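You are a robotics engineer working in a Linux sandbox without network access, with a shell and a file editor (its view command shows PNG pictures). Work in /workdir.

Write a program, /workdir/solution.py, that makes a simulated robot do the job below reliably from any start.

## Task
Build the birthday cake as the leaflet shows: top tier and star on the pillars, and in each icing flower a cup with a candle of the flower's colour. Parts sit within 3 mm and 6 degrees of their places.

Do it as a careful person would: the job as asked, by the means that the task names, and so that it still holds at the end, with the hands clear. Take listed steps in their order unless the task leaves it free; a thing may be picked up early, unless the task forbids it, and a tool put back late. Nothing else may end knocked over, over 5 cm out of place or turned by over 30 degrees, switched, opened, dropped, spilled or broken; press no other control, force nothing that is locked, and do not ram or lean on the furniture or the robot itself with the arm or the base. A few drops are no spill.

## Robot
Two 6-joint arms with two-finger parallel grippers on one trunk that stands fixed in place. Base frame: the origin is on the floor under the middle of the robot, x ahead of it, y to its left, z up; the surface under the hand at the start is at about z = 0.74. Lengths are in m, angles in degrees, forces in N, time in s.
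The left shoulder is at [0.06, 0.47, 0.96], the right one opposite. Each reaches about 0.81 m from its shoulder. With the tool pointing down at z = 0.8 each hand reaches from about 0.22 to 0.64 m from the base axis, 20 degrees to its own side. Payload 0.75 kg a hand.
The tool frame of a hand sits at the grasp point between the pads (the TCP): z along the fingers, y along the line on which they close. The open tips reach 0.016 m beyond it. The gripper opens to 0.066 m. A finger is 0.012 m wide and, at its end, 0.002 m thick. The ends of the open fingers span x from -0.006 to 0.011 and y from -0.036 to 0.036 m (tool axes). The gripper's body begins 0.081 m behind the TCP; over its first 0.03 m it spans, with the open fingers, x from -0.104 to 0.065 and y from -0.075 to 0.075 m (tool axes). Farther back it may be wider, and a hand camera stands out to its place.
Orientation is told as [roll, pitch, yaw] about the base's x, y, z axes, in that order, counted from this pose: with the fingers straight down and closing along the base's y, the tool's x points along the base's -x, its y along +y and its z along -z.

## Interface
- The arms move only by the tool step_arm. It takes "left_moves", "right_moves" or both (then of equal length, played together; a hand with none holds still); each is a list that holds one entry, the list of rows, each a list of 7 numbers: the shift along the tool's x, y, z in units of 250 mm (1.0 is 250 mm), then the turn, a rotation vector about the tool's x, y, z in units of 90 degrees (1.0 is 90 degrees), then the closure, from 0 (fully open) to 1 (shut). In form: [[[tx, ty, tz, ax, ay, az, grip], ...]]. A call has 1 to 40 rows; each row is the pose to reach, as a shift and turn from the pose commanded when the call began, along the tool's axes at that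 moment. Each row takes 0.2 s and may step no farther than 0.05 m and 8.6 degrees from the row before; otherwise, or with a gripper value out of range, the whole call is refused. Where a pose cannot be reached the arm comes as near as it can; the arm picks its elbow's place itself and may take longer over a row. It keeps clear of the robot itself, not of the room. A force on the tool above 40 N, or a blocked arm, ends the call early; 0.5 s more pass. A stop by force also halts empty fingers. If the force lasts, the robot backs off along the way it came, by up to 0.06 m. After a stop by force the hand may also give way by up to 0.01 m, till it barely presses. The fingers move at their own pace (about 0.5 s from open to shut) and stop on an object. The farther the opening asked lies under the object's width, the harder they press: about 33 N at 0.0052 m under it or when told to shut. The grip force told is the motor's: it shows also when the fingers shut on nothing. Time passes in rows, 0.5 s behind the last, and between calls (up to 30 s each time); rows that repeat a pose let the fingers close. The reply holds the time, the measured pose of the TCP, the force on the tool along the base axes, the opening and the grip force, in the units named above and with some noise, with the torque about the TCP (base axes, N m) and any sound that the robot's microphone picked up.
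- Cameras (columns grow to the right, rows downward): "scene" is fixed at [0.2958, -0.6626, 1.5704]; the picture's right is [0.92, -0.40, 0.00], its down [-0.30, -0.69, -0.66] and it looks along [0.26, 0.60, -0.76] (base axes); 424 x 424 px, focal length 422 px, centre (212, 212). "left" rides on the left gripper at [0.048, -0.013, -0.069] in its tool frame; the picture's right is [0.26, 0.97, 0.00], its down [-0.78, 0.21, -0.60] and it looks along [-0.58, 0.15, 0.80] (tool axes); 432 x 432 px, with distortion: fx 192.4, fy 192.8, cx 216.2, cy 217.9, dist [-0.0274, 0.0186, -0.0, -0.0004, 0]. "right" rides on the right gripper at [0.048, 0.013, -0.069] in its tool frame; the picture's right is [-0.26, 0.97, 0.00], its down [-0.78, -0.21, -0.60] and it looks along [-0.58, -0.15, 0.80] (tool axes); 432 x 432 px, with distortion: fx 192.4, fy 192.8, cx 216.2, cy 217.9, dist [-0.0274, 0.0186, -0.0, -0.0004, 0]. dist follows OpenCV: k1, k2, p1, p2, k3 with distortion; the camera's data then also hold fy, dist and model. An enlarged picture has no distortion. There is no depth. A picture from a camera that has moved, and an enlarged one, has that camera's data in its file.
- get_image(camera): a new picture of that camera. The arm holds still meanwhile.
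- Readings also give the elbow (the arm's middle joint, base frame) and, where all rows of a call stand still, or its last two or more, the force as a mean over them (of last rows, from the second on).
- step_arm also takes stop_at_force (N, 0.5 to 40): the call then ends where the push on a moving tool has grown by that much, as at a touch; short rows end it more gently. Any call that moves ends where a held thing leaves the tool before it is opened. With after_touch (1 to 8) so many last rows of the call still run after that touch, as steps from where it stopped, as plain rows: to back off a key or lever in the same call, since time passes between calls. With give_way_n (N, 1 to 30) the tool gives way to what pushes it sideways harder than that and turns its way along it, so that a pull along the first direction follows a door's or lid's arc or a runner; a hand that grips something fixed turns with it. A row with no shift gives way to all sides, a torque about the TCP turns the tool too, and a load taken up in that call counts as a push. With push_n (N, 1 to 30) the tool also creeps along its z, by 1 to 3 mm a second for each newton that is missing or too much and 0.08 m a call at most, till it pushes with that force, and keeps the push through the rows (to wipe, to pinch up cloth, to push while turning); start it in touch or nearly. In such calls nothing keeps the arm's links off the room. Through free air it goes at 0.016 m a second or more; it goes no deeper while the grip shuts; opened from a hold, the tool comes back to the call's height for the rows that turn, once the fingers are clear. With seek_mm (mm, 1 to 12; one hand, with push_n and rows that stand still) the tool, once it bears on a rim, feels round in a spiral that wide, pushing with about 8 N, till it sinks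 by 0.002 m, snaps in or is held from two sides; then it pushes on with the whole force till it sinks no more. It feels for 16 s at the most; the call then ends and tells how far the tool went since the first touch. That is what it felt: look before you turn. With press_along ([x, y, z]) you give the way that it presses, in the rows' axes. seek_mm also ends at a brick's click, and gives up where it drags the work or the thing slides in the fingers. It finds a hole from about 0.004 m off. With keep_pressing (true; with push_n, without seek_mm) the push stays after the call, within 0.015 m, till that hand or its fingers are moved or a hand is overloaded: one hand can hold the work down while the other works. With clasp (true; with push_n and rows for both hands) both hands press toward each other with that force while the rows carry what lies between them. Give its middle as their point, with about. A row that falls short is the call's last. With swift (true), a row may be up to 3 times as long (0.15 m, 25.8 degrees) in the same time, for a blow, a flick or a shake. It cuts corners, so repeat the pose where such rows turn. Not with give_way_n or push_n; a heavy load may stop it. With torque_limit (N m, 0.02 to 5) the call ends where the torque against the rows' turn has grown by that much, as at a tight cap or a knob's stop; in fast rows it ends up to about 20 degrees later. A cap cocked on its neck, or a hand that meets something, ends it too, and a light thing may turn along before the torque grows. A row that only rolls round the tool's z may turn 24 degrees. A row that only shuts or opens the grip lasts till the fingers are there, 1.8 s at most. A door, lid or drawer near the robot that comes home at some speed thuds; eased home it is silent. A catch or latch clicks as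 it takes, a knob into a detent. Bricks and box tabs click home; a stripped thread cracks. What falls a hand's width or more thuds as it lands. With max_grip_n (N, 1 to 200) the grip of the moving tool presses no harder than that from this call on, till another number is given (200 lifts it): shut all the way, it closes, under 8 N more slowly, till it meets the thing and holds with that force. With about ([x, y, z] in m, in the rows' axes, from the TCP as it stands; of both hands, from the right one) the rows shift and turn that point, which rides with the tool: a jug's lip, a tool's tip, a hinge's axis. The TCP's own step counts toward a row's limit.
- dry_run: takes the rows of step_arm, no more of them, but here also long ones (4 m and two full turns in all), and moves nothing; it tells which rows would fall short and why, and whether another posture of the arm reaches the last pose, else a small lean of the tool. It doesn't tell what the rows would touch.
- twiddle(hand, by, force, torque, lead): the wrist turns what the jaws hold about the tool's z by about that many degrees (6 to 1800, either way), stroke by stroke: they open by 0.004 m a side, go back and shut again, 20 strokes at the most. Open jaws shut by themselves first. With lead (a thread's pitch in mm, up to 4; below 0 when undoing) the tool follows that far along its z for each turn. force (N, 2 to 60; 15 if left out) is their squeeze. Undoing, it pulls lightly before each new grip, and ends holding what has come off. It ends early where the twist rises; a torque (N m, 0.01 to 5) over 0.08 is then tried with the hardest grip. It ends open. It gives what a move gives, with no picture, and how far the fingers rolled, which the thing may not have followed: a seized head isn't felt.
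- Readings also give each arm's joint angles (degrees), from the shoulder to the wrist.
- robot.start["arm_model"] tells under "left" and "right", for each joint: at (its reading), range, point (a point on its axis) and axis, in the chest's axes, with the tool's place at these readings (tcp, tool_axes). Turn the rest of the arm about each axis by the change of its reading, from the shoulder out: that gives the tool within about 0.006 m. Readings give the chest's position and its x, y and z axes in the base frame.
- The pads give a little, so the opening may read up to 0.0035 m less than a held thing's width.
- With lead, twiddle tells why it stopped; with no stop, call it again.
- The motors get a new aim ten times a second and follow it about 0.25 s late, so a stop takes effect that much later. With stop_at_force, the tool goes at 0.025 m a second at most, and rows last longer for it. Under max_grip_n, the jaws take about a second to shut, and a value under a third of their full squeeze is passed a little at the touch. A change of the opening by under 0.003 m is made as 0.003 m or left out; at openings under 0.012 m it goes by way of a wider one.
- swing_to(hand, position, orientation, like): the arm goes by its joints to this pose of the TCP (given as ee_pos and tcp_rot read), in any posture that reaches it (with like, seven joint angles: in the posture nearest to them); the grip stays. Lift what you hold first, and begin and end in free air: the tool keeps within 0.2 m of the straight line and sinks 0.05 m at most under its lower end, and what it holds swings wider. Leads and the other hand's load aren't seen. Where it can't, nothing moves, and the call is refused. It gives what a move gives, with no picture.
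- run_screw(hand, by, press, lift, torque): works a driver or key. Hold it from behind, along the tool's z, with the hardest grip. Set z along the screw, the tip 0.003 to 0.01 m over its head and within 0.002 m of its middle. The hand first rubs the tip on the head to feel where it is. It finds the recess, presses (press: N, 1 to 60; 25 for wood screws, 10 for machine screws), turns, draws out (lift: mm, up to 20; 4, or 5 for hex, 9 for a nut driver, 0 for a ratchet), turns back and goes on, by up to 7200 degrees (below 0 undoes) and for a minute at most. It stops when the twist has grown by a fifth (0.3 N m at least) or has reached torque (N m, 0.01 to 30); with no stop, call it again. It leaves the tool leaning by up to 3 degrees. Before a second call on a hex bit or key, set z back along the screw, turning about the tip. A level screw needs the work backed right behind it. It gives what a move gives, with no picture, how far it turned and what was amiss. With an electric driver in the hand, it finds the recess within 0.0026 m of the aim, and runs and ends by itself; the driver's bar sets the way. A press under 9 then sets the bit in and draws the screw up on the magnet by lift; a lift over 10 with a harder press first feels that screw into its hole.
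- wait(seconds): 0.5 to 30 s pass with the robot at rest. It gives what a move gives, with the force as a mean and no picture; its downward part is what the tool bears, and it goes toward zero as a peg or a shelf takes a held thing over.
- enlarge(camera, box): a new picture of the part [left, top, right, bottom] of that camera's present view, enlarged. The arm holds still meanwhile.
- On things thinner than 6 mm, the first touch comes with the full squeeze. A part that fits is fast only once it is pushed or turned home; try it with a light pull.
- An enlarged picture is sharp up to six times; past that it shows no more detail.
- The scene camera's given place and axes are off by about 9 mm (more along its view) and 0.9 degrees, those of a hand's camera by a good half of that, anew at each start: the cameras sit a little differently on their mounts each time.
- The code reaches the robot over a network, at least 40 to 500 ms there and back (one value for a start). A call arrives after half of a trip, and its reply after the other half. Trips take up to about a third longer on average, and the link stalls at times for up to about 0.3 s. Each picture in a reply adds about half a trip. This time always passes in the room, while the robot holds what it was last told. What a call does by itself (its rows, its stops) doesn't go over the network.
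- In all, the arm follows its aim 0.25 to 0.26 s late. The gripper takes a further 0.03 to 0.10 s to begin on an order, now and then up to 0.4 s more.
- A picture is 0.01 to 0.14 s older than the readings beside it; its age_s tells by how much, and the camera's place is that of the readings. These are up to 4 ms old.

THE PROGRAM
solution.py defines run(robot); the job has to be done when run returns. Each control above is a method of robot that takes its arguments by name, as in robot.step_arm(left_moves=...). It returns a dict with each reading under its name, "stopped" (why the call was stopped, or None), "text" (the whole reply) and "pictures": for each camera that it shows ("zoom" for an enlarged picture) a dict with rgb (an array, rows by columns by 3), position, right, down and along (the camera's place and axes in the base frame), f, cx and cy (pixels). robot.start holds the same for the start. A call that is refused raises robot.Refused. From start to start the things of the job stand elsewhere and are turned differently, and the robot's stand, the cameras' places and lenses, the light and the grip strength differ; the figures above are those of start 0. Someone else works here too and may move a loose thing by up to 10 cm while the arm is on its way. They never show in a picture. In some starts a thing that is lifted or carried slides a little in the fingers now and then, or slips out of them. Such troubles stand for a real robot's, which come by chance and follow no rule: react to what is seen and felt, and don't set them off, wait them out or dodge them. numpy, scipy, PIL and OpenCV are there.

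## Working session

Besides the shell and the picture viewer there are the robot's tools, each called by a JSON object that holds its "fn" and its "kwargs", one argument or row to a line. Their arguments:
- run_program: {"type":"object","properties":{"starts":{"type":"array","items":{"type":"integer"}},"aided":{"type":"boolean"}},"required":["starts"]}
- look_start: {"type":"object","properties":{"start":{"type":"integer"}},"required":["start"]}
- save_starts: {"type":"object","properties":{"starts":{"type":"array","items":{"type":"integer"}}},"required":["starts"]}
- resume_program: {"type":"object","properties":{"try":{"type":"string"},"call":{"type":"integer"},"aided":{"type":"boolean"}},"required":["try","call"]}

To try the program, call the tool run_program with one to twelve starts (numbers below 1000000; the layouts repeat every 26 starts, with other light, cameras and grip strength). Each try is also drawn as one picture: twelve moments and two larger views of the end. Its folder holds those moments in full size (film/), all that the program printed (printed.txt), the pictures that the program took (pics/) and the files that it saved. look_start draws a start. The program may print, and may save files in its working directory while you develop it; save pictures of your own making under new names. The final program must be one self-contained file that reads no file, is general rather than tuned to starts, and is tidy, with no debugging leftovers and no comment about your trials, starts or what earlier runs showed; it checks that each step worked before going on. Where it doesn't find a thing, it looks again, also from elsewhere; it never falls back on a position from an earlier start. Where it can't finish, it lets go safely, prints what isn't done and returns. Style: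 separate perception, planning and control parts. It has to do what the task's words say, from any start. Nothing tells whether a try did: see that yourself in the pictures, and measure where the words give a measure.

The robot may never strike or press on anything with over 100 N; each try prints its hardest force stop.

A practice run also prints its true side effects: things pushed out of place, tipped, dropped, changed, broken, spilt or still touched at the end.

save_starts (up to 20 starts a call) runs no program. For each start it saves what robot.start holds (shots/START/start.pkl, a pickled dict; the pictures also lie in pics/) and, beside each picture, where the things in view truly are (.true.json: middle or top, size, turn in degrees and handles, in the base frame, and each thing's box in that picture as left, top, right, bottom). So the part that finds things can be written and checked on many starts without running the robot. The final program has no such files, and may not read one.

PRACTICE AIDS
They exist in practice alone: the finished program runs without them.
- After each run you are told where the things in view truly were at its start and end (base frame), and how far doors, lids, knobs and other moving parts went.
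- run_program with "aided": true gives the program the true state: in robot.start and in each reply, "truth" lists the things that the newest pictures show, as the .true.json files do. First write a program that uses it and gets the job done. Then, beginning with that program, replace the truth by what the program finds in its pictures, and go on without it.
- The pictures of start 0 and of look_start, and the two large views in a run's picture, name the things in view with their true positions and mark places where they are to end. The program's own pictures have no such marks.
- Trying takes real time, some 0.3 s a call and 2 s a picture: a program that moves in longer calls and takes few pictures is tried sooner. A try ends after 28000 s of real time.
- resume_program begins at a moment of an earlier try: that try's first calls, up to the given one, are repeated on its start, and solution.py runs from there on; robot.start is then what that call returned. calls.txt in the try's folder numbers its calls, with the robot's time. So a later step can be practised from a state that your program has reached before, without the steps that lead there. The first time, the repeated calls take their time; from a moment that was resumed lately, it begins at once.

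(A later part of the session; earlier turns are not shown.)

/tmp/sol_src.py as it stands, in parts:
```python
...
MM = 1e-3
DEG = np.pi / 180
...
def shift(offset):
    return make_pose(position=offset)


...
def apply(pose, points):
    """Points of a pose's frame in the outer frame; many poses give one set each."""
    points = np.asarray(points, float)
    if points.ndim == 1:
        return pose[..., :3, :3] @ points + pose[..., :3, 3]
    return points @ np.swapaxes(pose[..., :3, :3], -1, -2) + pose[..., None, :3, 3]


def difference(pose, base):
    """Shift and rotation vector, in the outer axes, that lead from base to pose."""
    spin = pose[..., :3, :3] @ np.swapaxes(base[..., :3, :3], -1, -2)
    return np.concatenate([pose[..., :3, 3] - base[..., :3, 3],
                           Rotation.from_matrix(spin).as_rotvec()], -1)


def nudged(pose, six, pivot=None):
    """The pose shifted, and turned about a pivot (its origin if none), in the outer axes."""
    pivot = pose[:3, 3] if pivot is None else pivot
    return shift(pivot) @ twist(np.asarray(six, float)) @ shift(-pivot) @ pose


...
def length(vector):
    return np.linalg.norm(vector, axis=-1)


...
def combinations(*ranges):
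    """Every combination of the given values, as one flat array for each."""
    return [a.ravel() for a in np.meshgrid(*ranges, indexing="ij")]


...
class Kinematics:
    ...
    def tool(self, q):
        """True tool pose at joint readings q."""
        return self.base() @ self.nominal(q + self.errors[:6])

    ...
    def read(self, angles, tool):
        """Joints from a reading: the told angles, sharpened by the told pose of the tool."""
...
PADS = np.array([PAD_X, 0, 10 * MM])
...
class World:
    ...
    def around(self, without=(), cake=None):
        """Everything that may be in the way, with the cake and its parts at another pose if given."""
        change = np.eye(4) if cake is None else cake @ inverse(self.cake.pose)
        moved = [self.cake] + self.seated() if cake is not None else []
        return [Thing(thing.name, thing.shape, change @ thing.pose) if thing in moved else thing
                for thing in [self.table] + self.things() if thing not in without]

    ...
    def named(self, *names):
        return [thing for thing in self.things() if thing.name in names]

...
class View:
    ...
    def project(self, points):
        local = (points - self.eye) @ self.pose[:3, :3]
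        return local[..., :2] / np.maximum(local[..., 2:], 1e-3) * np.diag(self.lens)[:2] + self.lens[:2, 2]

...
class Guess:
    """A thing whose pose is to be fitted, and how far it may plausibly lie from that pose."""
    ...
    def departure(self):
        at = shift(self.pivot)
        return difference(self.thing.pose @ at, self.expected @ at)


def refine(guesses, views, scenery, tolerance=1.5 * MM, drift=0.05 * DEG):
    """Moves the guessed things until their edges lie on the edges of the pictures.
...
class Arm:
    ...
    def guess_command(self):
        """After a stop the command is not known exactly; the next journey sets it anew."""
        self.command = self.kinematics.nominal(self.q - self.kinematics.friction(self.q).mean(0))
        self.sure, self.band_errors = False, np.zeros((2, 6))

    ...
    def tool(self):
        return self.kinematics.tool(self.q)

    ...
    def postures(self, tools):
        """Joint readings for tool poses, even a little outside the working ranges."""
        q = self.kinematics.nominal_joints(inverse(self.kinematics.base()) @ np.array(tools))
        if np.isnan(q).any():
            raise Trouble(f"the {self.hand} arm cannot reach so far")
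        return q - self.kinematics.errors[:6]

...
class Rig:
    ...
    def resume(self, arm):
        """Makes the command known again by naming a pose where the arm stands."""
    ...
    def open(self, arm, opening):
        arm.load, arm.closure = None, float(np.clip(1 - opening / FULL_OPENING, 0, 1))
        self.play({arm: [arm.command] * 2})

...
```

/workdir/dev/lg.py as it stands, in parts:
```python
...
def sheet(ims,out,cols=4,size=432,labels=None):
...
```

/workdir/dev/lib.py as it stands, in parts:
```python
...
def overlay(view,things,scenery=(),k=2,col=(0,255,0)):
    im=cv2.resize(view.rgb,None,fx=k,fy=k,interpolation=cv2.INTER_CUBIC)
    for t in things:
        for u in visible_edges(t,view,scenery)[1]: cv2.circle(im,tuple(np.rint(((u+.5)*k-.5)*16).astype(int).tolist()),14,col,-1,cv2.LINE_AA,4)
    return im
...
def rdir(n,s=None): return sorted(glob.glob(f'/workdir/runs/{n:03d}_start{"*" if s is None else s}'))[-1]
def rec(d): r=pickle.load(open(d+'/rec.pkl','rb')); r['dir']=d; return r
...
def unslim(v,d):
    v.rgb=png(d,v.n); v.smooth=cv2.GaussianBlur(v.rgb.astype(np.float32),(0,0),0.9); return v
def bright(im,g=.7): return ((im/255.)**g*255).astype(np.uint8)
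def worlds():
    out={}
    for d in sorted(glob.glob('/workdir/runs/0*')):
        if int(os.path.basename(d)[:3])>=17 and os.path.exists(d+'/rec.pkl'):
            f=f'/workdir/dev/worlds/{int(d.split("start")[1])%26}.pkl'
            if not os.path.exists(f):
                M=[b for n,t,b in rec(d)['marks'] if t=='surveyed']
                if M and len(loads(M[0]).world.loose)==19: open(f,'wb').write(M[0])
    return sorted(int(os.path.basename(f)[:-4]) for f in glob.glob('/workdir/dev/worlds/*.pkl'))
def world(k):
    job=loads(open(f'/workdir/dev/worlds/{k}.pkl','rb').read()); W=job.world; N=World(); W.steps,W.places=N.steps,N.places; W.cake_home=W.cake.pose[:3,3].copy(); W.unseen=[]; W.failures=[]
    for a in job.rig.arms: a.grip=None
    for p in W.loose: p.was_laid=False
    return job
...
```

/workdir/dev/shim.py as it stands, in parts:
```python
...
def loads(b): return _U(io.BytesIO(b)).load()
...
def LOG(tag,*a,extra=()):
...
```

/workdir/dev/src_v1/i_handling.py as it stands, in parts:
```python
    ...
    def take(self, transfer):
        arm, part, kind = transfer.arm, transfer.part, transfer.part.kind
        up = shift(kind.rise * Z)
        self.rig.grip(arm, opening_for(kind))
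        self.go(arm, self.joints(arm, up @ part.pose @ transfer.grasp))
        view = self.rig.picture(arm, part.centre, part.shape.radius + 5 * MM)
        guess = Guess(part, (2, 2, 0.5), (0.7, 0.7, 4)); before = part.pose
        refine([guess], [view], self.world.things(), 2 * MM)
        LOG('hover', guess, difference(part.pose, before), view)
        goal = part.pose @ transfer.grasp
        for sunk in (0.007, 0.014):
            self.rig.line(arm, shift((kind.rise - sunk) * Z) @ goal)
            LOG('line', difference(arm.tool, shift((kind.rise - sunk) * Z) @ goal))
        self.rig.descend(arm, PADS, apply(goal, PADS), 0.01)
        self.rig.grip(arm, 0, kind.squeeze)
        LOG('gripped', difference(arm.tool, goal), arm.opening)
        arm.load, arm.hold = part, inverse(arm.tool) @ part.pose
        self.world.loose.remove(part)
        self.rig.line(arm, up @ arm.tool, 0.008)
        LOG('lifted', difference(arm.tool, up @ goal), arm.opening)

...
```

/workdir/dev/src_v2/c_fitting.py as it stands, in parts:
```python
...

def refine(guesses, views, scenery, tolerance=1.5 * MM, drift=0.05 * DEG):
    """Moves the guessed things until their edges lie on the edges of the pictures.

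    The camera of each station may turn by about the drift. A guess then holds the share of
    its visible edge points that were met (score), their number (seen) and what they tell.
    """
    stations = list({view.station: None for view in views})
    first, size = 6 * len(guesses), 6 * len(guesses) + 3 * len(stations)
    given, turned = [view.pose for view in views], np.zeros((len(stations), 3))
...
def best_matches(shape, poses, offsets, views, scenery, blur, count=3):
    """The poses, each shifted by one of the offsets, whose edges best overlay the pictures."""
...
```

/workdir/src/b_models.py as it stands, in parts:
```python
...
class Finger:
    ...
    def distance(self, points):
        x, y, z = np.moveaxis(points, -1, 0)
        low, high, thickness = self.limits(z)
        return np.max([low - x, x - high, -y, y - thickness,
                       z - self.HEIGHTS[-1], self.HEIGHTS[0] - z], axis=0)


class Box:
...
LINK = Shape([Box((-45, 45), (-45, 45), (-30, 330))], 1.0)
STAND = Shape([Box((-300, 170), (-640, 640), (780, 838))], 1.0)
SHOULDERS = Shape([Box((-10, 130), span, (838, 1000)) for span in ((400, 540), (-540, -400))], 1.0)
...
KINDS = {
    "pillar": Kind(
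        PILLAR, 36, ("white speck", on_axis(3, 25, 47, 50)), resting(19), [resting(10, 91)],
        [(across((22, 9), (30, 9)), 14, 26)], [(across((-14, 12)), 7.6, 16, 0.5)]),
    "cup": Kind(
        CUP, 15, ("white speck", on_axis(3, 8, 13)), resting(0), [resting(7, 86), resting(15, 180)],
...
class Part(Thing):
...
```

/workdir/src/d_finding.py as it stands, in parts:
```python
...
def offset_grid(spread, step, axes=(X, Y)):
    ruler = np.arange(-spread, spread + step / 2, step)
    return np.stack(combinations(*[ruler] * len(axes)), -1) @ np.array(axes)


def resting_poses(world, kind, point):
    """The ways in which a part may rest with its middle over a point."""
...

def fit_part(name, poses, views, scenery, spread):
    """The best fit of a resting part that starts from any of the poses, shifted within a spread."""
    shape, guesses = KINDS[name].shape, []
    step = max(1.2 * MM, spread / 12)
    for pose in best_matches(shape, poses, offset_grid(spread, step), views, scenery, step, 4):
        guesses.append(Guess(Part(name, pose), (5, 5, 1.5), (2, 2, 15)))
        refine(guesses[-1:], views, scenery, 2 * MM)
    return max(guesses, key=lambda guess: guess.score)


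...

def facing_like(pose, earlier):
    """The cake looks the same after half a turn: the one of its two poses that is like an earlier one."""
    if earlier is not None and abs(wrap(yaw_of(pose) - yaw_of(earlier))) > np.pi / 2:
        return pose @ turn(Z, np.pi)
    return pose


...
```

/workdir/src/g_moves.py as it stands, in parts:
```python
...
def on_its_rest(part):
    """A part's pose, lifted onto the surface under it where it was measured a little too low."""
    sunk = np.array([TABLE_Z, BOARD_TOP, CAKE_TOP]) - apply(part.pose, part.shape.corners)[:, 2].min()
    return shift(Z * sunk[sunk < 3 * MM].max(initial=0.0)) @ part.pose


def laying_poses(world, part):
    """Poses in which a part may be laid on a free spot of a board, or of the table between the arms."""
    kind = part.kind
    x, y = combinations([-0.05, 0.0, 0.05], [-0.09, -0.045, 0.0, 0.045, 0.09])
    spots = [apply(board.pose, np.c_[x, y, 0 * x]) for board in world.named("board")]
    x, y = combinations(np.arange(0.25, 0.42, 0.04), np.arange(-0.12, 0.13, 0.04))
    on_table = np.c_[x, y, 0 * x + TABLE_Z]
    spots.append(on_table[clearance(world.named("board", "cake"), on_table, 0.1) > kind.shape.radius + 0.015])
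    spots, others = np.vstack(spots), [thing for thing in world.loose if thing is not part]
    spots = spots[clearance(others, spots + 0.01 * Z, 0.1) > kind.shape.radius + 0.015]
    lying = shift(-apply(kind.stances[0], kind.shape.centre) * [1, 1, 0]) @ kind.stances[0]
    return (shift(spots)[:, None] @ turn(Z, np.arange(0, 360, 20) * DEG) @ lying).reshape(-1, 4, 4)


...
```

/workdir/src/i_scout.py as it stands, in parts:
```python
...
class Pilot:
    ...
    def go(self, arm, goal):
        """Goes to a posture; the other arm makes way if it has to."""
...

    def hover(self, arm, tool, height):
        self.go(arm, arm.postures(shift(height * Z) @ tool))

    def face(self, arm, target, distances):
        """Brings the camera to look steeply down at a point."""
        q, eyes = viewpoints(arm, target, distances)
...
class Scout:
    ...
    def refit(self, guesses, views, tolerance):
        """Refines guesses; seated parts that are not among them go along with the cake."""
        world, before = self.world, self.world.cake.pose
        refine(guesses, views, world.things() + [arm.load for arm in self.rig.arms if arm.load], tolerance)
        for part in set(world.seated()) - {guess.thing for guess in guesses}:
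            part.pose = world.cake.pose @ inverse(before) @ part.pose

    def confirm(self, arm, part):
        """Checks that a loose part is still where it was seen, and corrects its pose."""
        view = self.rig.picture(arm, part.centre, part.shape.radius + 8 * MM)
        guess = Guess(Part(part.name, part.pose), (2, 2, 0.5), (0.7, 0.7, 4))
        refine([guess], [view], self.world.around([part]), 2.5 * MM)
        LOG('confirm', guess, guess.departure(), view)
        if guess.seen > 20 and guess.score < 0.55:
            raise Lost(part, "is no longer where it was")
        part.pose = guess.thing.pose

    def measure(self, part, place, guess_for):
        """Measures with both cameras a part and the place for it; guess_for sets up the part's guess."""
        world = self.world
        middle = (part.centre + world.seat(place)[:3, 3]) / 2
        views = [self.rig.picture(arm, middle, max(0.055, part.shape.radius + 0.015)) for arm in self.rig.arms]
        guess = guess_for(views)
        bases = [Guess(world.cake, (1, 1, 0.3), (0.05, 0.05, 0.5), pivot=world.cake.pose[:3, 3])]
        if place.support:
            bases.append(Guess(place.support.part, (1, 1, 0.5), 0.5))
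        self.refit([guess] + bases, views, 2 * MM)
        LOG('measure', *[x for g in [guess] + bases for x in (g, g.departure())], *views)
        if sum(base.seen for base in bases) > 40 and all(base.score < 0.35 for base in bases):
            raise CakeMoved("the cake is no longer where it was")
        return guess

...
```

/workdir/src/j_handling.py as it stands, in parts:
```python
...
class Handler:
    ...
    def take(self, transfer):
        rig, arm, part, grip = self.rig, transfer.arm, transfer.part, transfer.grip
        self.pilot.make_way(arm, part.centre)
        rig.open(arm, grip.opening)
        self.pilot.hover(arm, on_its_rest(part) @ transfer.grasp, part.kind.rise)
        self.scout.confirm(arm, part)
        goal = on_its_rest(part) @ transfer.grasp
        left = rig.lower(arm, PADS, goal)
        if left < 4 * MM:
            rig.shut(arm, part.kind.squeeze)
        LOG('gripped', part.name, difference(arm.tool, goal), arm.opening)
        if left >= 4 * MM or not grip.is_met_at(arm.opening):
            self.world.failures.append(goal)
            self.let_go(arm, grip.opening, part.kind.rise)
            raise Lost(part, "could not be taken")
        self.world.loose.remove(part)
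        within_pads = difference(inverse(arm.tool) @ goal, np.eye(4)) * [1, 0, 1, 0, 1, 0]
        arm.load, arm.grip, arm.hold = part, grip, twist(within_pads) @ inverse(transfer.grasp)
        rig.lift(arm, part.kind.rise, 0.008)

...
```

```bash
cd /workdir; python3 - <<'E'
def sub(f,a,b,n=1):
    s=open(f).read(); assert s.count(a)>=1,(f,a); open(f,'w').write(s.replace(a,b) if n==0 else s.replace(a,b,n))
sub('src/b_models.py',"""        return np.max([low - x, x - high, -y, y - thickness,
""","""        bevel = 0.45 * (x - self.X_HIGH[-1]) - 0.9 * y
        return np.max([low - x, x - high, -y, y - thickness, bevel,
""")
sub('src/b_models.py',"Box((-300, 170), (-640, 640), (780, 838))","Box((-300, 182), (-640, 640), (770, 850))")
E
cd dev; cat > t25.py <<'E'
from lib import *
d=rdir(25); r=rec(d); M=[(n,loads(b)) for n,t,b in r['marks'] if t=='view']
ims=[];lab=[]
f=lambda g:f'[{g.score:.2f}/{g.seen:.0f}] '+' '.join(f'{v:.1f}' for v in np.r_[g.departure()[:3]/MM,g.departure()[3:]/DEG])
for n,(tag,v,things) in M:
    if tag=='confirm' and (n<520 or 690<n<1120):
        unslim(v,d); c=v.size/2; P=min([t for t in things if t.name in KINDS],key=lambda t:length(v.project(t.centre)-c)+1e4*(length(t.centre-v.eye)>.17))
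        out=f'{n} {P.name:6}'; sc=[t for t in things if t is not P]
        for pos,ang,tol in (((2,2,.5),(.7,.7,4),2.5),((2,2,2),(1.5,1.5,4),2.5),((2,2,2),(1.5,1.5,4),1.2)):
            g=Guess(Part(P.name,P.pose),pos,ang); refine([g],[v],sc,tol*MM); out+=' | '+f(g)
        print(out)
        if P.name=='cup': v.rgb=bright(v.rgb,.8); ims.append(overlay(v,[g.thing],sc)); lab.append(str(n))
sheet(ims,'/workdir/pics/o.png',5,360,lab)
E
python3 t25.py
```

```text
172 pillar | [0.87/136] -0.1 -0.2 -0.1 -0.2 0.0 -0.1 | [0.87/136] -0.1 -0.2 -0.2 -0.2 0.0 -0.1 | [0.87/136] -0.1 -0.2 -0.2 -0.2 0.0 -0.1
211 pillar | [0.87/131] 0.2 0.2 -0.1 -0.0 0.0 -0.3 | [0.87/131] 0.2 0.2 -0.3 0.0 -0.0 -0.3 | [0.88/131] 0.2 0.2 -0.3 0.0 -0.0 -0.3
253 pillar | [0.84/133] 0.3 0.1 -0.0 -0.0 0.1 -0.3 | [0.84/133] 0.3 0.1 -0.1 -0.0 0.1 -0.3 | [0.84/133] 0.3 0.1 -0.1 -0.0 0.1 -0.3
295 pillar | [0.92/136] -0.1 0.3 -0.1 0.0 0.1 -0.0 | [0.92/136] -0.1 0.2 -0.2 0.0 0.1 -0.1 | [0.92/136] -0.1 0.2 -0.2 0.0 0.1 -0.0
345 cup    | [0.95/107] 0.0 -0.3 0.2 0.0 -0.1 1.0 | [0.35/107] 2.1 0.8 -4.5 -0.5 1.7 0.2 | [0.95/107] -0.0 -0.3 0.4 0.0 -0.0 1.3
381 cup    | [0.94/154] 0.3 0.5 0.2 0.4 -1.8 0.0 | [0.96/154] 0.3 0.5 0.6 0.6 -2.3 0.1 | [0.95/154] 0.3 0.5 0.6 0.6 -2.3 0.1
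419 cup    | [0.90/147] -0.1 0.6 -0.6 -0.3 0.4 -0.0 | [0.89/147] -0.3 0.4 -1.0 -0.4 0.6 0.1 | [0.88/147] -0.3 0.4 -1.0 -0.4 0.6 0.1
439 cup    | [0.82/52] -1.5 0.1 -0.1 -0.1 0.0 0.8 | [0.89/50] -1.0 1.0 -1.8 -0.2 0.0 0.9 | [0.89/50] -1.0 1.1 -2.0 -0.2 0.0 0.9
443 cup    | [0.56/132] 0.1 5.2 -0.8 -0.4 0.1 -3.0 | [0.92/129] 0.2 0.2 -0.9 -0.7 0.2 -0.5 | [0.92/131] 0.2 0.1 -1.0 -0.7 0.2 -0.5
478 cup    | [0.92/159] -0.1 -0.2 -0.0 -0.0 0.1 0.0 | [0.92/159] -0.1 -0.2 -0.1 -0.1 0.1 0.0 | [0.91/159] -0.1 -0.2 -0.1 -0.1 0.1 0.0
499 cup    | [0.62/153] 1.5 -3.9 0.0 0.5 0.7 0.9 | [0.65/145] 0.9 -3.5 -0.6 3.2 3.9 0.7 | [0.52/158] 0.2 -2.4 2.1 0.5 0.7 2.5
503 cup    | [0.55/133] 2.9 -2.6 -0.7 0.4 0.3 -3.4 | [0.47/127] 1.1 -0.8 -2.3 1.0 1.1 -2.8 | [0.95/127] 0.2 -0.5 -1.1 -0.6 -0.9 0.2
513 cup    | [0.53/133] 2.1 -0.8 -0.4 0.8 0.9 -3.0 | [0.43/125] -0.7 1.1 -1.8 2.6 3.1 -0.6 | [0.94/129] 0.1 0.4 -0.1 0.2 0.1 0.1
693 cup    | [0.56/132] 2.5 -1.1 -0.3 0.5 0.5 -4.4 | [0.41/119] -1.3 1.6 -2.4 3.1 3.8 -0.7 | [0.94/128] 0.1 0.3 0.1 0.1 0.1 0.1
749 cup    | [0.65/167] -0.3 0.9 0.0 -0.5 -0.4 -3.5 | [0.62/161] -0.2 0.8 -0.3 -2.0 -1.6 -3.0 | [0.86/161] 0.3 -0.6 -0.5 -0.5 -0.3 0.2
802 cup    | [0.93/86] 0.5 -0.2 -0.2 -0.2 0.1 -0.1 | [0.69/80] 2.3 -0.4 5.5 0.9 3.1 0.9 | [0.92/85] 0.4 -0.2 -0.5 -0.2 0.0 -0.1
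824 cup    | [0.70/136] -0.6 1.0 -0.8 -1.0 1.0 4.3 | [0.68/137] 0.4 1.8 -1.3 -1.2 1.2 5.2 | [0.74/135] -1.0 1.2 -0.8 -1.1 1.2 2.6
828 cup    | [0.55/156] 1.7 2.6 -0.0 -0.3 0.3 0.1 | [0.50/160] 2.3 0.9 -0.0 -3.0 2.7 3.0 | [0.93/153] -0.5 0.8 -0.2 -0.2 0.5 -3.6
836 cup    | [0.54/157] 1.2 1.1 -0.3 -0.7 0.7 1.7 | [0.57/150] 0.5 0.5 -1.0 -1.9 2.2 0.5 | [0.91/154] -0.4 -0.1 -0.4 0.1 0.1 0.1
844 cup    | [0.58/158] 2.1 1.7 0.3 -0.0 -0.0 2.8 | [0.56/147] 1.1 -0.3 -1.2 -1.8 1.7 5.2 | [0.91/152] -0.1 -0.3 -0.1 0.0 0.1 0.0
883 plate  | [0.85/255] -0.1 0.3 0.4 -0.0 0.0 -0.0 | [0.85/255] -0.1 0.3 0.4 -0.0 0.0 -0.0 | [0.85/255] -0.1 0.3 0.4 -0.0 0.0 -0.0
917 tier   | [0.80/123] 0.3 0.1 0.3 -0.2 0.3 -2.7 | [0.79/121] 0.3 0.1 0.1 -0.1 0.4 -0.8 | [0.82/123] 0.3 0.1 0.3 -0.2 0.3 3.6
963 star   | [0.80/169] -0.1 0.1 -0.1 0.2 -0.0 -0.2 | [0.79/166] -0.1 2.0 -1.5 -3.2 -0.3 0.0 | [0.80/169] -0.1 0.1 -0.1 0.2 -0.0 -0.2
995 candle | [0.81/21] 0.3 -0.4 -0.0 0.0 0.0 -0.0 | [0.81/21] 0.3 -0.4 -0.1 0.1 0.1 -0.0 | [0.81/21] 0.3 -0.4 -0.0 0.0 0.0 -0.0
1032 candle | [0.95/124] -0.2 0.2 -0.5 0.1 0.1 -0.0 | [0.95/124] 0.0 0.8 -0.9 -0.0 0.1 -0.0 | [0.95/124] 0.0 0.8 -0.9 -0.0 0.1 -0.0
1053 candle | [0.91/104] 2.2 1.0 -0.2 0.2 -0.0 0.1 | [0.92/104] 2.1 0.6 -0.8 0.5 -0.1 0.1 | [0.92/104] 2.1 0.6 -0.9 0.5 -0.1 0.1
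1058 candle | [0.93/173] 0.6 -0.0 -0.0 0.6 -0.1 -0.1 | [0.93/174] 0.6 -0.0 -0.3 1.4 -0.2 0.1 | [0.93/173] 0.6 -0.0 -0.3 1.4 -0.2 0.1
1101 candle | [0.50/7] -0.0 0.4 0.0 0.0 0.0 -0.0 | [0.45/6] -0.1 0.4 0.1 -0.0 0.1 -0.0 | [0.47/9] 0.2 0.9 0.2 -0.1 0.3 -0.0
1117 candle | [0.92/125] -0.7 -1.1 -0.3 -0.0 0.1 0.0 | [0.92/125] -0.8 -1.3 -0.5 0.2 0.1 0.0 | [0.92/123] -0.8 -1.4 -0.5 0.1 0.1 0.0
```

View /workdir/pics/o.png

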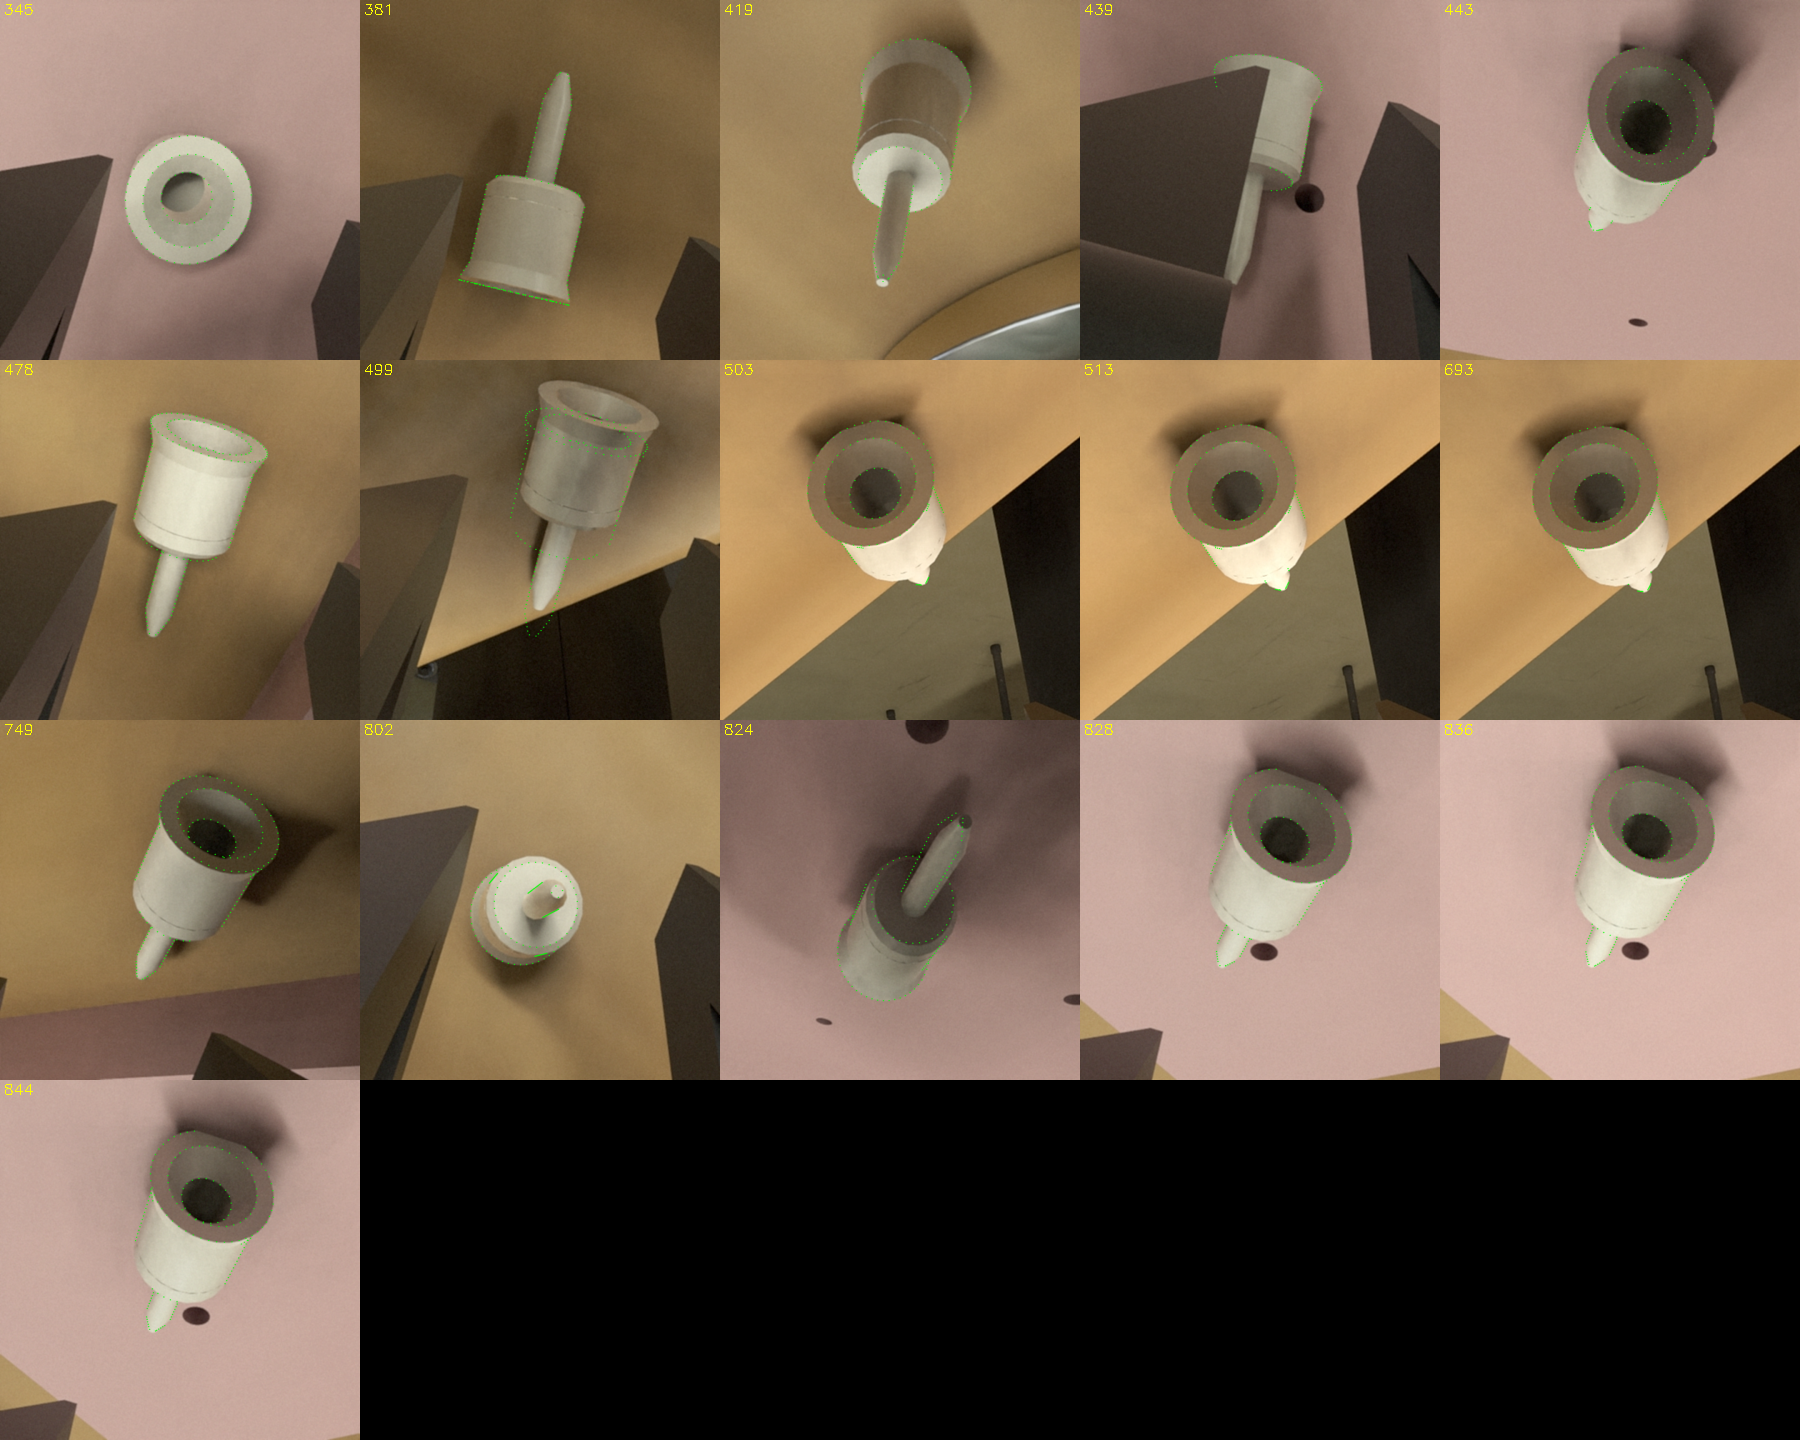

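```bash
cd /workdir; python3 - <<'E'
def sub(f,a,b,n=1):
    s=open(f).read(); assert s.count(a)>=1,(f,a); open(f,'w').write(s.replace(a,b) if n==0 else s.replace(a,b,n))
s=open('src/d_finding.py').read()
a=s.index("def fit_part("); b=s.index("def facing_like(")
s=s[:a]+'''def best_fit(guesses, views, scenery, head_start=0.0):
    """Refines rival guesses of one thing and returns the best; the first may have a head start."""
    for guess in guesses:
        refine([guess], views, scenery)
    return max(guesses, key=lambda guess: guess.score + head_start * (guess is guesses[0]))


def fit_part(name, poses, views, scenery, spread):
    """The best fit of a resting part that starts from any of the poses, shifted within a spread."""
    step = max(1.0 * MM, spread / 12)
    starts = best_matches(KINDS[name].shape, poses, offset_grid(spread, step), views, scenery, step, 4)
    return best_fit([Guess(Part(name, pose), (4, 4, 1.5), (2, 2, 15)) for pose in starts], views, scenery)


def fit_again(part, views, scenery):
    """The fit of a resting part at the pose that it had or, if that is poor, a clear one nearby."""
    guess = best_fit([Guess(Part(part.name, part.pose), (2, 2, 1.5), (1.5, 1.5, 4))], views, scenery)
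    if guess.score < 0.8:
        turned = [nudged(part.pose, np.r_[0, 0, 0, angle * Z], part.centre) for angle in np.arange(-24, 25, 6) * DEG]
        nearby = fit_part(part.name, np.array(turned), views, scenery, 10 * MM)
        if nearby.score > max(0.75, guess.score + 0.05):
            return nearby
    return guess


def fit_held(part, tool, views, scenery):
    """The best fit of a held part, which may have slid and swung between the pads."""
    pads, axes = apply(tool, PADS), tool[:3, :3]
    swung = [nudged(part.pose, np.r_[0, 0, 0, angle * axes[:, 1]], pads) for angle in np.arange(-42, 43, 6) * DEG]
    slides = offset_grid(12 * MM, 1.2 * MM, (axes[:, 0], axes[:, 2]))
    starts = [part.pose] + best_matches(part.shape, np.array(swung), slides, views, scenery, 1.2 * MM, 2)
    guesses = [Guess(Part(part.name, pose), (2, 0.7, 2), (1.5, 4, 1.5), axes, pads) for pose in starts]
    return best_fit(guesses, views, scenery, 0.04)


'''+s[b:]
open('src/d_finding.py','w').write(s)
sub('src/c_fitting.py',"tolerance=1.5 * MM, drift","tolerance=1.2 * MM, drift")
sub('src/i_scout.py',"""        guess = Guess(Part(part.name, part.pose), (2, 2, 0.5), (0.7, 0.7, 4))
        refine([guess], [view], self.world.around([part]), 2.5 * MM)
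        LOG('confirm', guess, guess.departure(), view)""","""        guess = fit_again(part, [view], self.world.around([part]))
        LOG('confirm', guess, difference(guess.thing.pose, part.pose), view)""")
sub('src/i_scout.py',"self.refit([guess] + bases, views, 2 * MM)","self.refit([guess] + bases, views, 1.2 * MM)")
sub('src/i_scout.py',"""    def hover(self, arm, tool, height):
        self.go(arm, arm.postures(shift(height * Z) @ tool))""","""    def hover(self, arm, tool, height):
        \"\"\"Goes to a height over a tool pose, ready for fine work.\"\"\"
        arm.guess_command()
        self.go(arm, arm.postures(shift(height * Z) @ tool))
        self.rig.resume(arm)""")
sub('src/g_moves.py',"x, y = combinations(np.arange(0.25, 0.42, 0.04), np.arange(-0.12, 0.13, 0.04))","x, y = combinations(np.arange(0.26, 0.63, 0.04), np.arange(-0.12, 0.13, 0.04))")
sub('src/g_moves.py','''world.named("board", "cake"), on_table''','''world.named("board", "cake", "leaflet"), on_table''')
sub('src/j_handling.py',"        goal = on_its_rest(part) @ transfer.grasp\n","        goal = part.pose @ transfer.grasp\n")
E
cd dev; cat > t25.py <<'E'
from lib import *
d=rdir(25); r=rec(d); M=[(n,loads(b)) for n,t,b in r['marks'] if t=='view']
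ims=[];lab=[]
f=lambda g,P:f'[{g.score:.2f}/{g.seen:.0f}] '+' '.join(f'{v:.1f}' for v in difference(g.thing.pose,P.pose)/np.repeat([MM,DEG],3))
for n,(tag,v,things) in M:
    if tag=='confirm' and n in (439,499,824,917,963,995,1101,1229):
        unslim(v,d); c=v.size/2; P=min([t for t in things if t.name in KINDS],key=lambda t:length(v.project(t.centre)-c)+1e4*(length(t.centre-v.eye)>.17))
        sc=[t for t in things if t is not P]; t=time.time(); print(n,P.name,f(fit_again(P,[v],sc),P),time.time()-t)
import itertools
for n,G in itertools.groupby([m for m in M if m[1][0]=='examine' and m[0]<170],key=lambda m:m[0]):
    G=list(G); V=[unslim(g[1][1],d) for g in G]; things=G[0][1][2]; P=things[-1]; W=loads([m for m in r['marks'] if m[1]=='surveyed'][0][2]).world
    g=fit_part(P.name,resting_poses(W,KINDS[P.name],apply(P.pose,KINDS[P.name].middle)+[.004,-.003,0]),V,things[:-1],.012); print(n,P.name,f(g,P))
E
python3 t25.py; OMP_NUM_THREADS=1 timeout 570 python3 sim.py
```

```text
439 cup [0.88/50] -1.1 1.0 -1.7 -0.3 0.0 0.9 0.04400825500488281
499 cup [0.90/159] 2.3 -4.7 -0.2 -0.7 -0.9 1.2 0.3870201110839844
824 cup [0.94/138] -1.2 1.6 -0.7 -1.0 1.4 0.6 0.3529078960418701
917 tier [0.79/122] 0.2 0.0 0.2 -0.2 0.3 3.6 0.4741230010986328
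963 star [0.80/169] -0.1 0.1 -0.1 0.2 -0.0 -0.2 0.5310249328613281
995 candle [0.81/21] 0.3 -0.4 -0.0 0.0 0.0 -0.0 0.05399179458618164
1101 candle [0.50/9] 0.1 0.9 0.1 -0.1 0.3 -0.0 0.303020715713501
1229 candle [0.81/35] 0.5 -0.1 0.6 -0.0 -1.3 -18.2 0.3784475326538086
79 plate [0.86/584] -0.0 0.0 0.0 -0.0 -0.0 0.0
84 pillar [0.88/417] 0.0 -0.0 -0.0 0.0 -0.0 -0.2
89 pillar [0.86/423] -0.0 0.0 -0.0 -0.0 0.0 -3.7
94 pillar [0.91/418] 0.0 -0.0 -0.0 -0.0 -0.0 -0.1
99 pillar [0.93/417] 0.0 0.0 0.0 0.0 -0.0 -1.2
103 tier [0.81/390] 0.0 -0.0 0.0 0.0 0.0 -1.6
108 candle [0.86/168] 0.0 -0.0 -0.0 -0.0 -0.0 0.0
113 candle [0.85/167] 0.0 0.0 -0.0 0.0 -0.0 -0.0
118 candle [0.81/168] -0.0 -0.1 0.0 -0.1 0.0 0.0
123 candle [0.83/167] -0.0 -0.0 0.0 -0.0 0.0 -0.0
128 candle [0.83/170] -0.0 -0.0 -0.0 -0.0 -0.0 -0.0
133 candle [0.85/167] -0.0 -0.0 -0.0 -0.0 0.0 0.0
138 star [0.84/364] -0.0 -0.0 0.0 -0.0 0.0 -0.0
143 cup [0.87/309] 0.0 -0.0 0.0 0.0 -0.0 -0.0
148 cup [0.87/307] 0.0 0.0 -0.0 -0.0 -0.0 -0.0
154 cup [0.87/338] -0.0 -0.0 0.0 -0.0 -0.0 0.0
158 cup [0.86/244] 0.0 0.0 -0.0 -0.0 0.0 2.0
163 cup [0.83/273] 0.0 0.0 -0.0 0.0 -0.0 -5.7
168 cup [0.88/263] -0.1 -0.1 0.0 -0.2 0.2 12.8
0 (0.54,-0.06):  pil: r0.3 r0.3 r0.3 r0.3 cup: l0.2 l0.4 B0(0.5) r0.3 <r130,6> <r140,5> B1(0.8) l0.5 B3(1.9) l0.6 <l-130,6> <r140,2> T3(4.0) r1.4 pla: r0.2 tie: r0.3 sta: r0.2 can: l0.2 l0.2 can: l0.2 l2.1e can: l0.2 l1.6e <r-20,9> <r-20,5> | 29 moves 20s
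1 (0.51,0.03):  pil: r0.3 r0.3 r0.3 r0.3 cup: l1.0 l0.5 l1.2 T1(0.8) r0.6 <l-140,6> <l-150,5> <r120,2> l1.8 l2.5 pla: r0.2 tie: r0.3 sta: r0.2 can: l0.2 l0.2 can: l0.2 FAIL rocess_time(); m=easiest(arms,W,lambda p:p.next_move(P)); dt=time.process_time()-t1
                              ~~~~~~~^^^^^^^^^^^^^^^^^^^^^^^^^^^^^^^^
  File "/tmp/sol_src.py", line 1596, in easiest
    raise Trouble("no move was found that has room")
sol.Trouble: no move was found that has room
 | 21 moves 29s
2 (0.39,-0.10):  pil: r0.3 r0.3 r0.3 r0.3 cup: l1.4 B2(0.8) l0.3 B2(0.9) l0.4 B0(0.8) r0.6 B2(1.2) r0.9 <r80,6> <r60,2> B2(1.4) l1.2 pla: r0.1 tie: r0.3 sta: r0.2 can: l0.2 T1(4.2) r1.4e can: l0.2 l0.3 can: l0.2 l0.2 <l-100,8> | 28 moves 23s
3 (0.43,-0.01):  pil: r0.3 r0.3 r0.3 r0.3 cup: l0.2 l0.6 l1.9 T0(0.5) r0.4 <l-150,3> B1(0.6) l1.4 B0(0.4) l1.2 pla: r0.2 tie: r0.3 sta: r0.2 can: l0.2 FAIL rocess_time(); m=easiest(arms,W,lambda p:p.next_move(P)); dt=time.process_time()-t1
                              ~~~~~~~^^^^^^^^^^^^^^^^^^^^^^^^^^^^^^^^
  File "/tmp/sol_src.py", line 1596, in easiest
    raise Trouble("no move was found that has room")
sol.Trouble: no move was found that has room
 | 19 moves 25s
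4 (0.58,-0.21):  pil: r0.3 r0.3 r0.3 r0.3 cup: r0.3 r0.7 B0(0.5) r0.4 <r120,6> l1.1 <r140,6> <r130,6> <r140,1> <r160,1> B0(0.5) l1.0 T2(0.9) r1.3 pla: r0.2 tie: r0.3 sta: r0.8e can: l0.2 T1(1.5) r1.1e can: l0.2 T1(1.5) r1.1e can: l0.2 l0.2 <r-50,9> <r-50,9> | 31 moves 14s
6 (0.41,-0.11):  pil: r0.3 r0.3 r0.3 r0.3 cup: l0.6 l1.6 B1(1.1) r0.6 B0(0.6) r0.4 B2(0.9) r0.7 <r90,6> <r90,3> B3(2.8) l0.6 pla: r0.1 tie: r0.3 sta: r0.2 can: l0.2 l0.2 can: l0.2 l2.6e can: l0.2 l2.0e <r-50,7> <l-130,6> | 27 moves 18s
5 (0.39,0.02):  pil: r0.3 r0.3 l0.4 r0.4 cup: l0.7 B2(0.9) l0.4 B0(0.8) l0.8 T2(1.0) r0.4 <l-60,5> B2(1.0) B0(0.9) r0.4 FAIL rocess_time(); m=easiest(arms,W,lambda p:p.next_move(P)); dt=time.process_time()-t1
                              ~~~~~~~^^^^^^^^^^^^^^^^^^^^^^^^^^^^^^^^
  File "/tmp/sol_src.py", line 1596, in easiest
    raise Trouble("no move was found that has room")
sol.Trouble: no move was found that has room
 | 16 moves 26s
7 (0.57,-0.05):  pil: r0.3 r0.3 r0.3 r0.3 cup: l0.3 l0.7 B1(0.9) r0.3 <r120,6> l1.4 <r130,3> T2(0.8) l1.1 T2(2.4) r1.2 pla: r0.2 tie: r0.3 sta: r0.2 can: l0.2 l0.2 can: l0.2 T1(1.7) r1.3e can: l0.2 T1(1.6) r1.3e <l-60,9> | 27 moves 16s
8 (0.52,-0.07):  pil: r0.3 r0.3 r0.3 r0.3 cup: l0.7 l0.2 l1.4 T0(0.4) r0.5 <r130,6> T0(0.3) r0.4 <r150,6> <l-140,3> l2.3 pla: r0.2 tie: r0.3 sta: r0.6 can: l0.2 l0.3 can: l0.2 l0.2 can: l0.2 FAIL rocess_time(); m=easiest(arms,W,lambda p:p.next_move(P)); dt=time.process_time()-t1
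                              ~~~~~~~^^^^^^^^^^^^^^^^^^^^^^^^^^^^^^^^
  File "/tmp/sol_src.py", line 1596, in easiest
    raise Trouble("no move was found that has room")
sol.Trouble: no move was found that has room
 | 24 moves 14s
9 (0.59,-0.04):  pil: r0.4 r0.3 r0.3 r0.3 cup: l0.3 l1.2 T1(0.8) r0.4 <r120,6> <r130,1> B0(0.6) l0.8 T2(0.8) r0.9 B1(0.8) l2.9 pla: r0.2 tie: r0.3 sta: r3.8e can: l0.2 B1(2.1) l4.0e can: l0.2 l0.2 can: l0.2 T1(1.7) r1.3e <l-50,7> | 28 moves 21s
10 (0.38,-0.06):  pil: r0.3 r0.3 r0.3 r0.4 cup: l0.8 B0(0.4) l0.4 B2(0.9) l0.5 B0(2.0) r0.6 B0(1.2) r1.1 <r50,5> B0(1.1) r1.1 pla: r0.2 tie: r0.3 sta: r0.2 can: l0.2 l0.2 can: l0.2 l0.2 can: l0.2 T1(4.1) r2.5e <l-130,5> | 27 moves 22s
11 (0.43,-0.11):  pil: r0.3 r0.3 r0.3 r0.4 cup: l1.2 l1.5 T2(0.8) l0.6 B1(1.1) r0.5 B0(0.7) r0.8 <r100,6> <r110,4> B0(1.0) r1.3 pla: r0.2 tie: r0.3 sta: r0.2 can: l0.2 l0.2 can: l0.2 l0.2 can: l0.2 FAIL rocess_time(); m=easiest(arms,W,lambda p:p.next_move(P)); dt=time.process_time()-t1
                              ~~~~~~~^^^^^^^^^^^^^^^^^^^^^^^^^^^^^^^^
  File "/tmp/sol_src.py", line 1596, in easiest
    raise Trouble("no move was found that has room")
sol.Trouble: no move was found that has room
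 | 25 moves 21s
12 (0.56,-0.00):  pil: r0.3 r0.3 r0.3 r0.3 cup: T0(0.9) l0.4 T0(1.1) l0.4 B1(1.6) r0.3 T0(0.5) r0.5 <l-120,6> <r130,6> B0(0.6) l0.6 <l-140,6> <r140,5> B2(1.0) l1.3 pla: r0.2 tie: r0.3 sta: r0.2 can: l0.2 T1(4.6) r1.4e can: l0.2 l0.3 can: l0.2 l0.2 <r20,9> <l-20,7> | 32 moves 23s
13 (0.48,-0.04):  pil: r0.3 r0.3 r0.3 r0.3 cup: l0.2 T0(0.3) l0.4 B0(0.6) l0.3 T2(1.4) r0.5 B0(0.7) r0.5 <r150,6> <l-150,2> l3.3 pla: r0.2 tie: r0.3 sta: r0.2 can: l0.2 FAIL rocess_time(); m=easiest(arms,W,lambda p:p.next_move(P)); dt=time.process_time()-t1
                              ~~~~~~~^^^^^^^^^^^^^^^^^^^^^^^^^^^^^^^^
  File "/tmp/sol_src.py", line 1596, in easiest
    raise Trouble("no move was found that has room")
sol.Trouble: no move was found that has room
 | 21 moves 20s
14 (0.41,-0.14):  pil: r0.3 r0.3 r0.3 r0.3 cup: l0.7 l1.6 B1(0.9) r0.3 B2(0.8) r0.4 B2(0.9) r0.5 <r90,6> <r90,5> <r130,1> B0(0.6) l0.8 pla: r0.2 tie: r0.3 sta: r0.2 can: l0.2 l0.2 can: l0.2 l1.3e can: l0.2 l3.7e <r-50,9> <l-130,7> | 28 moves 22s
```

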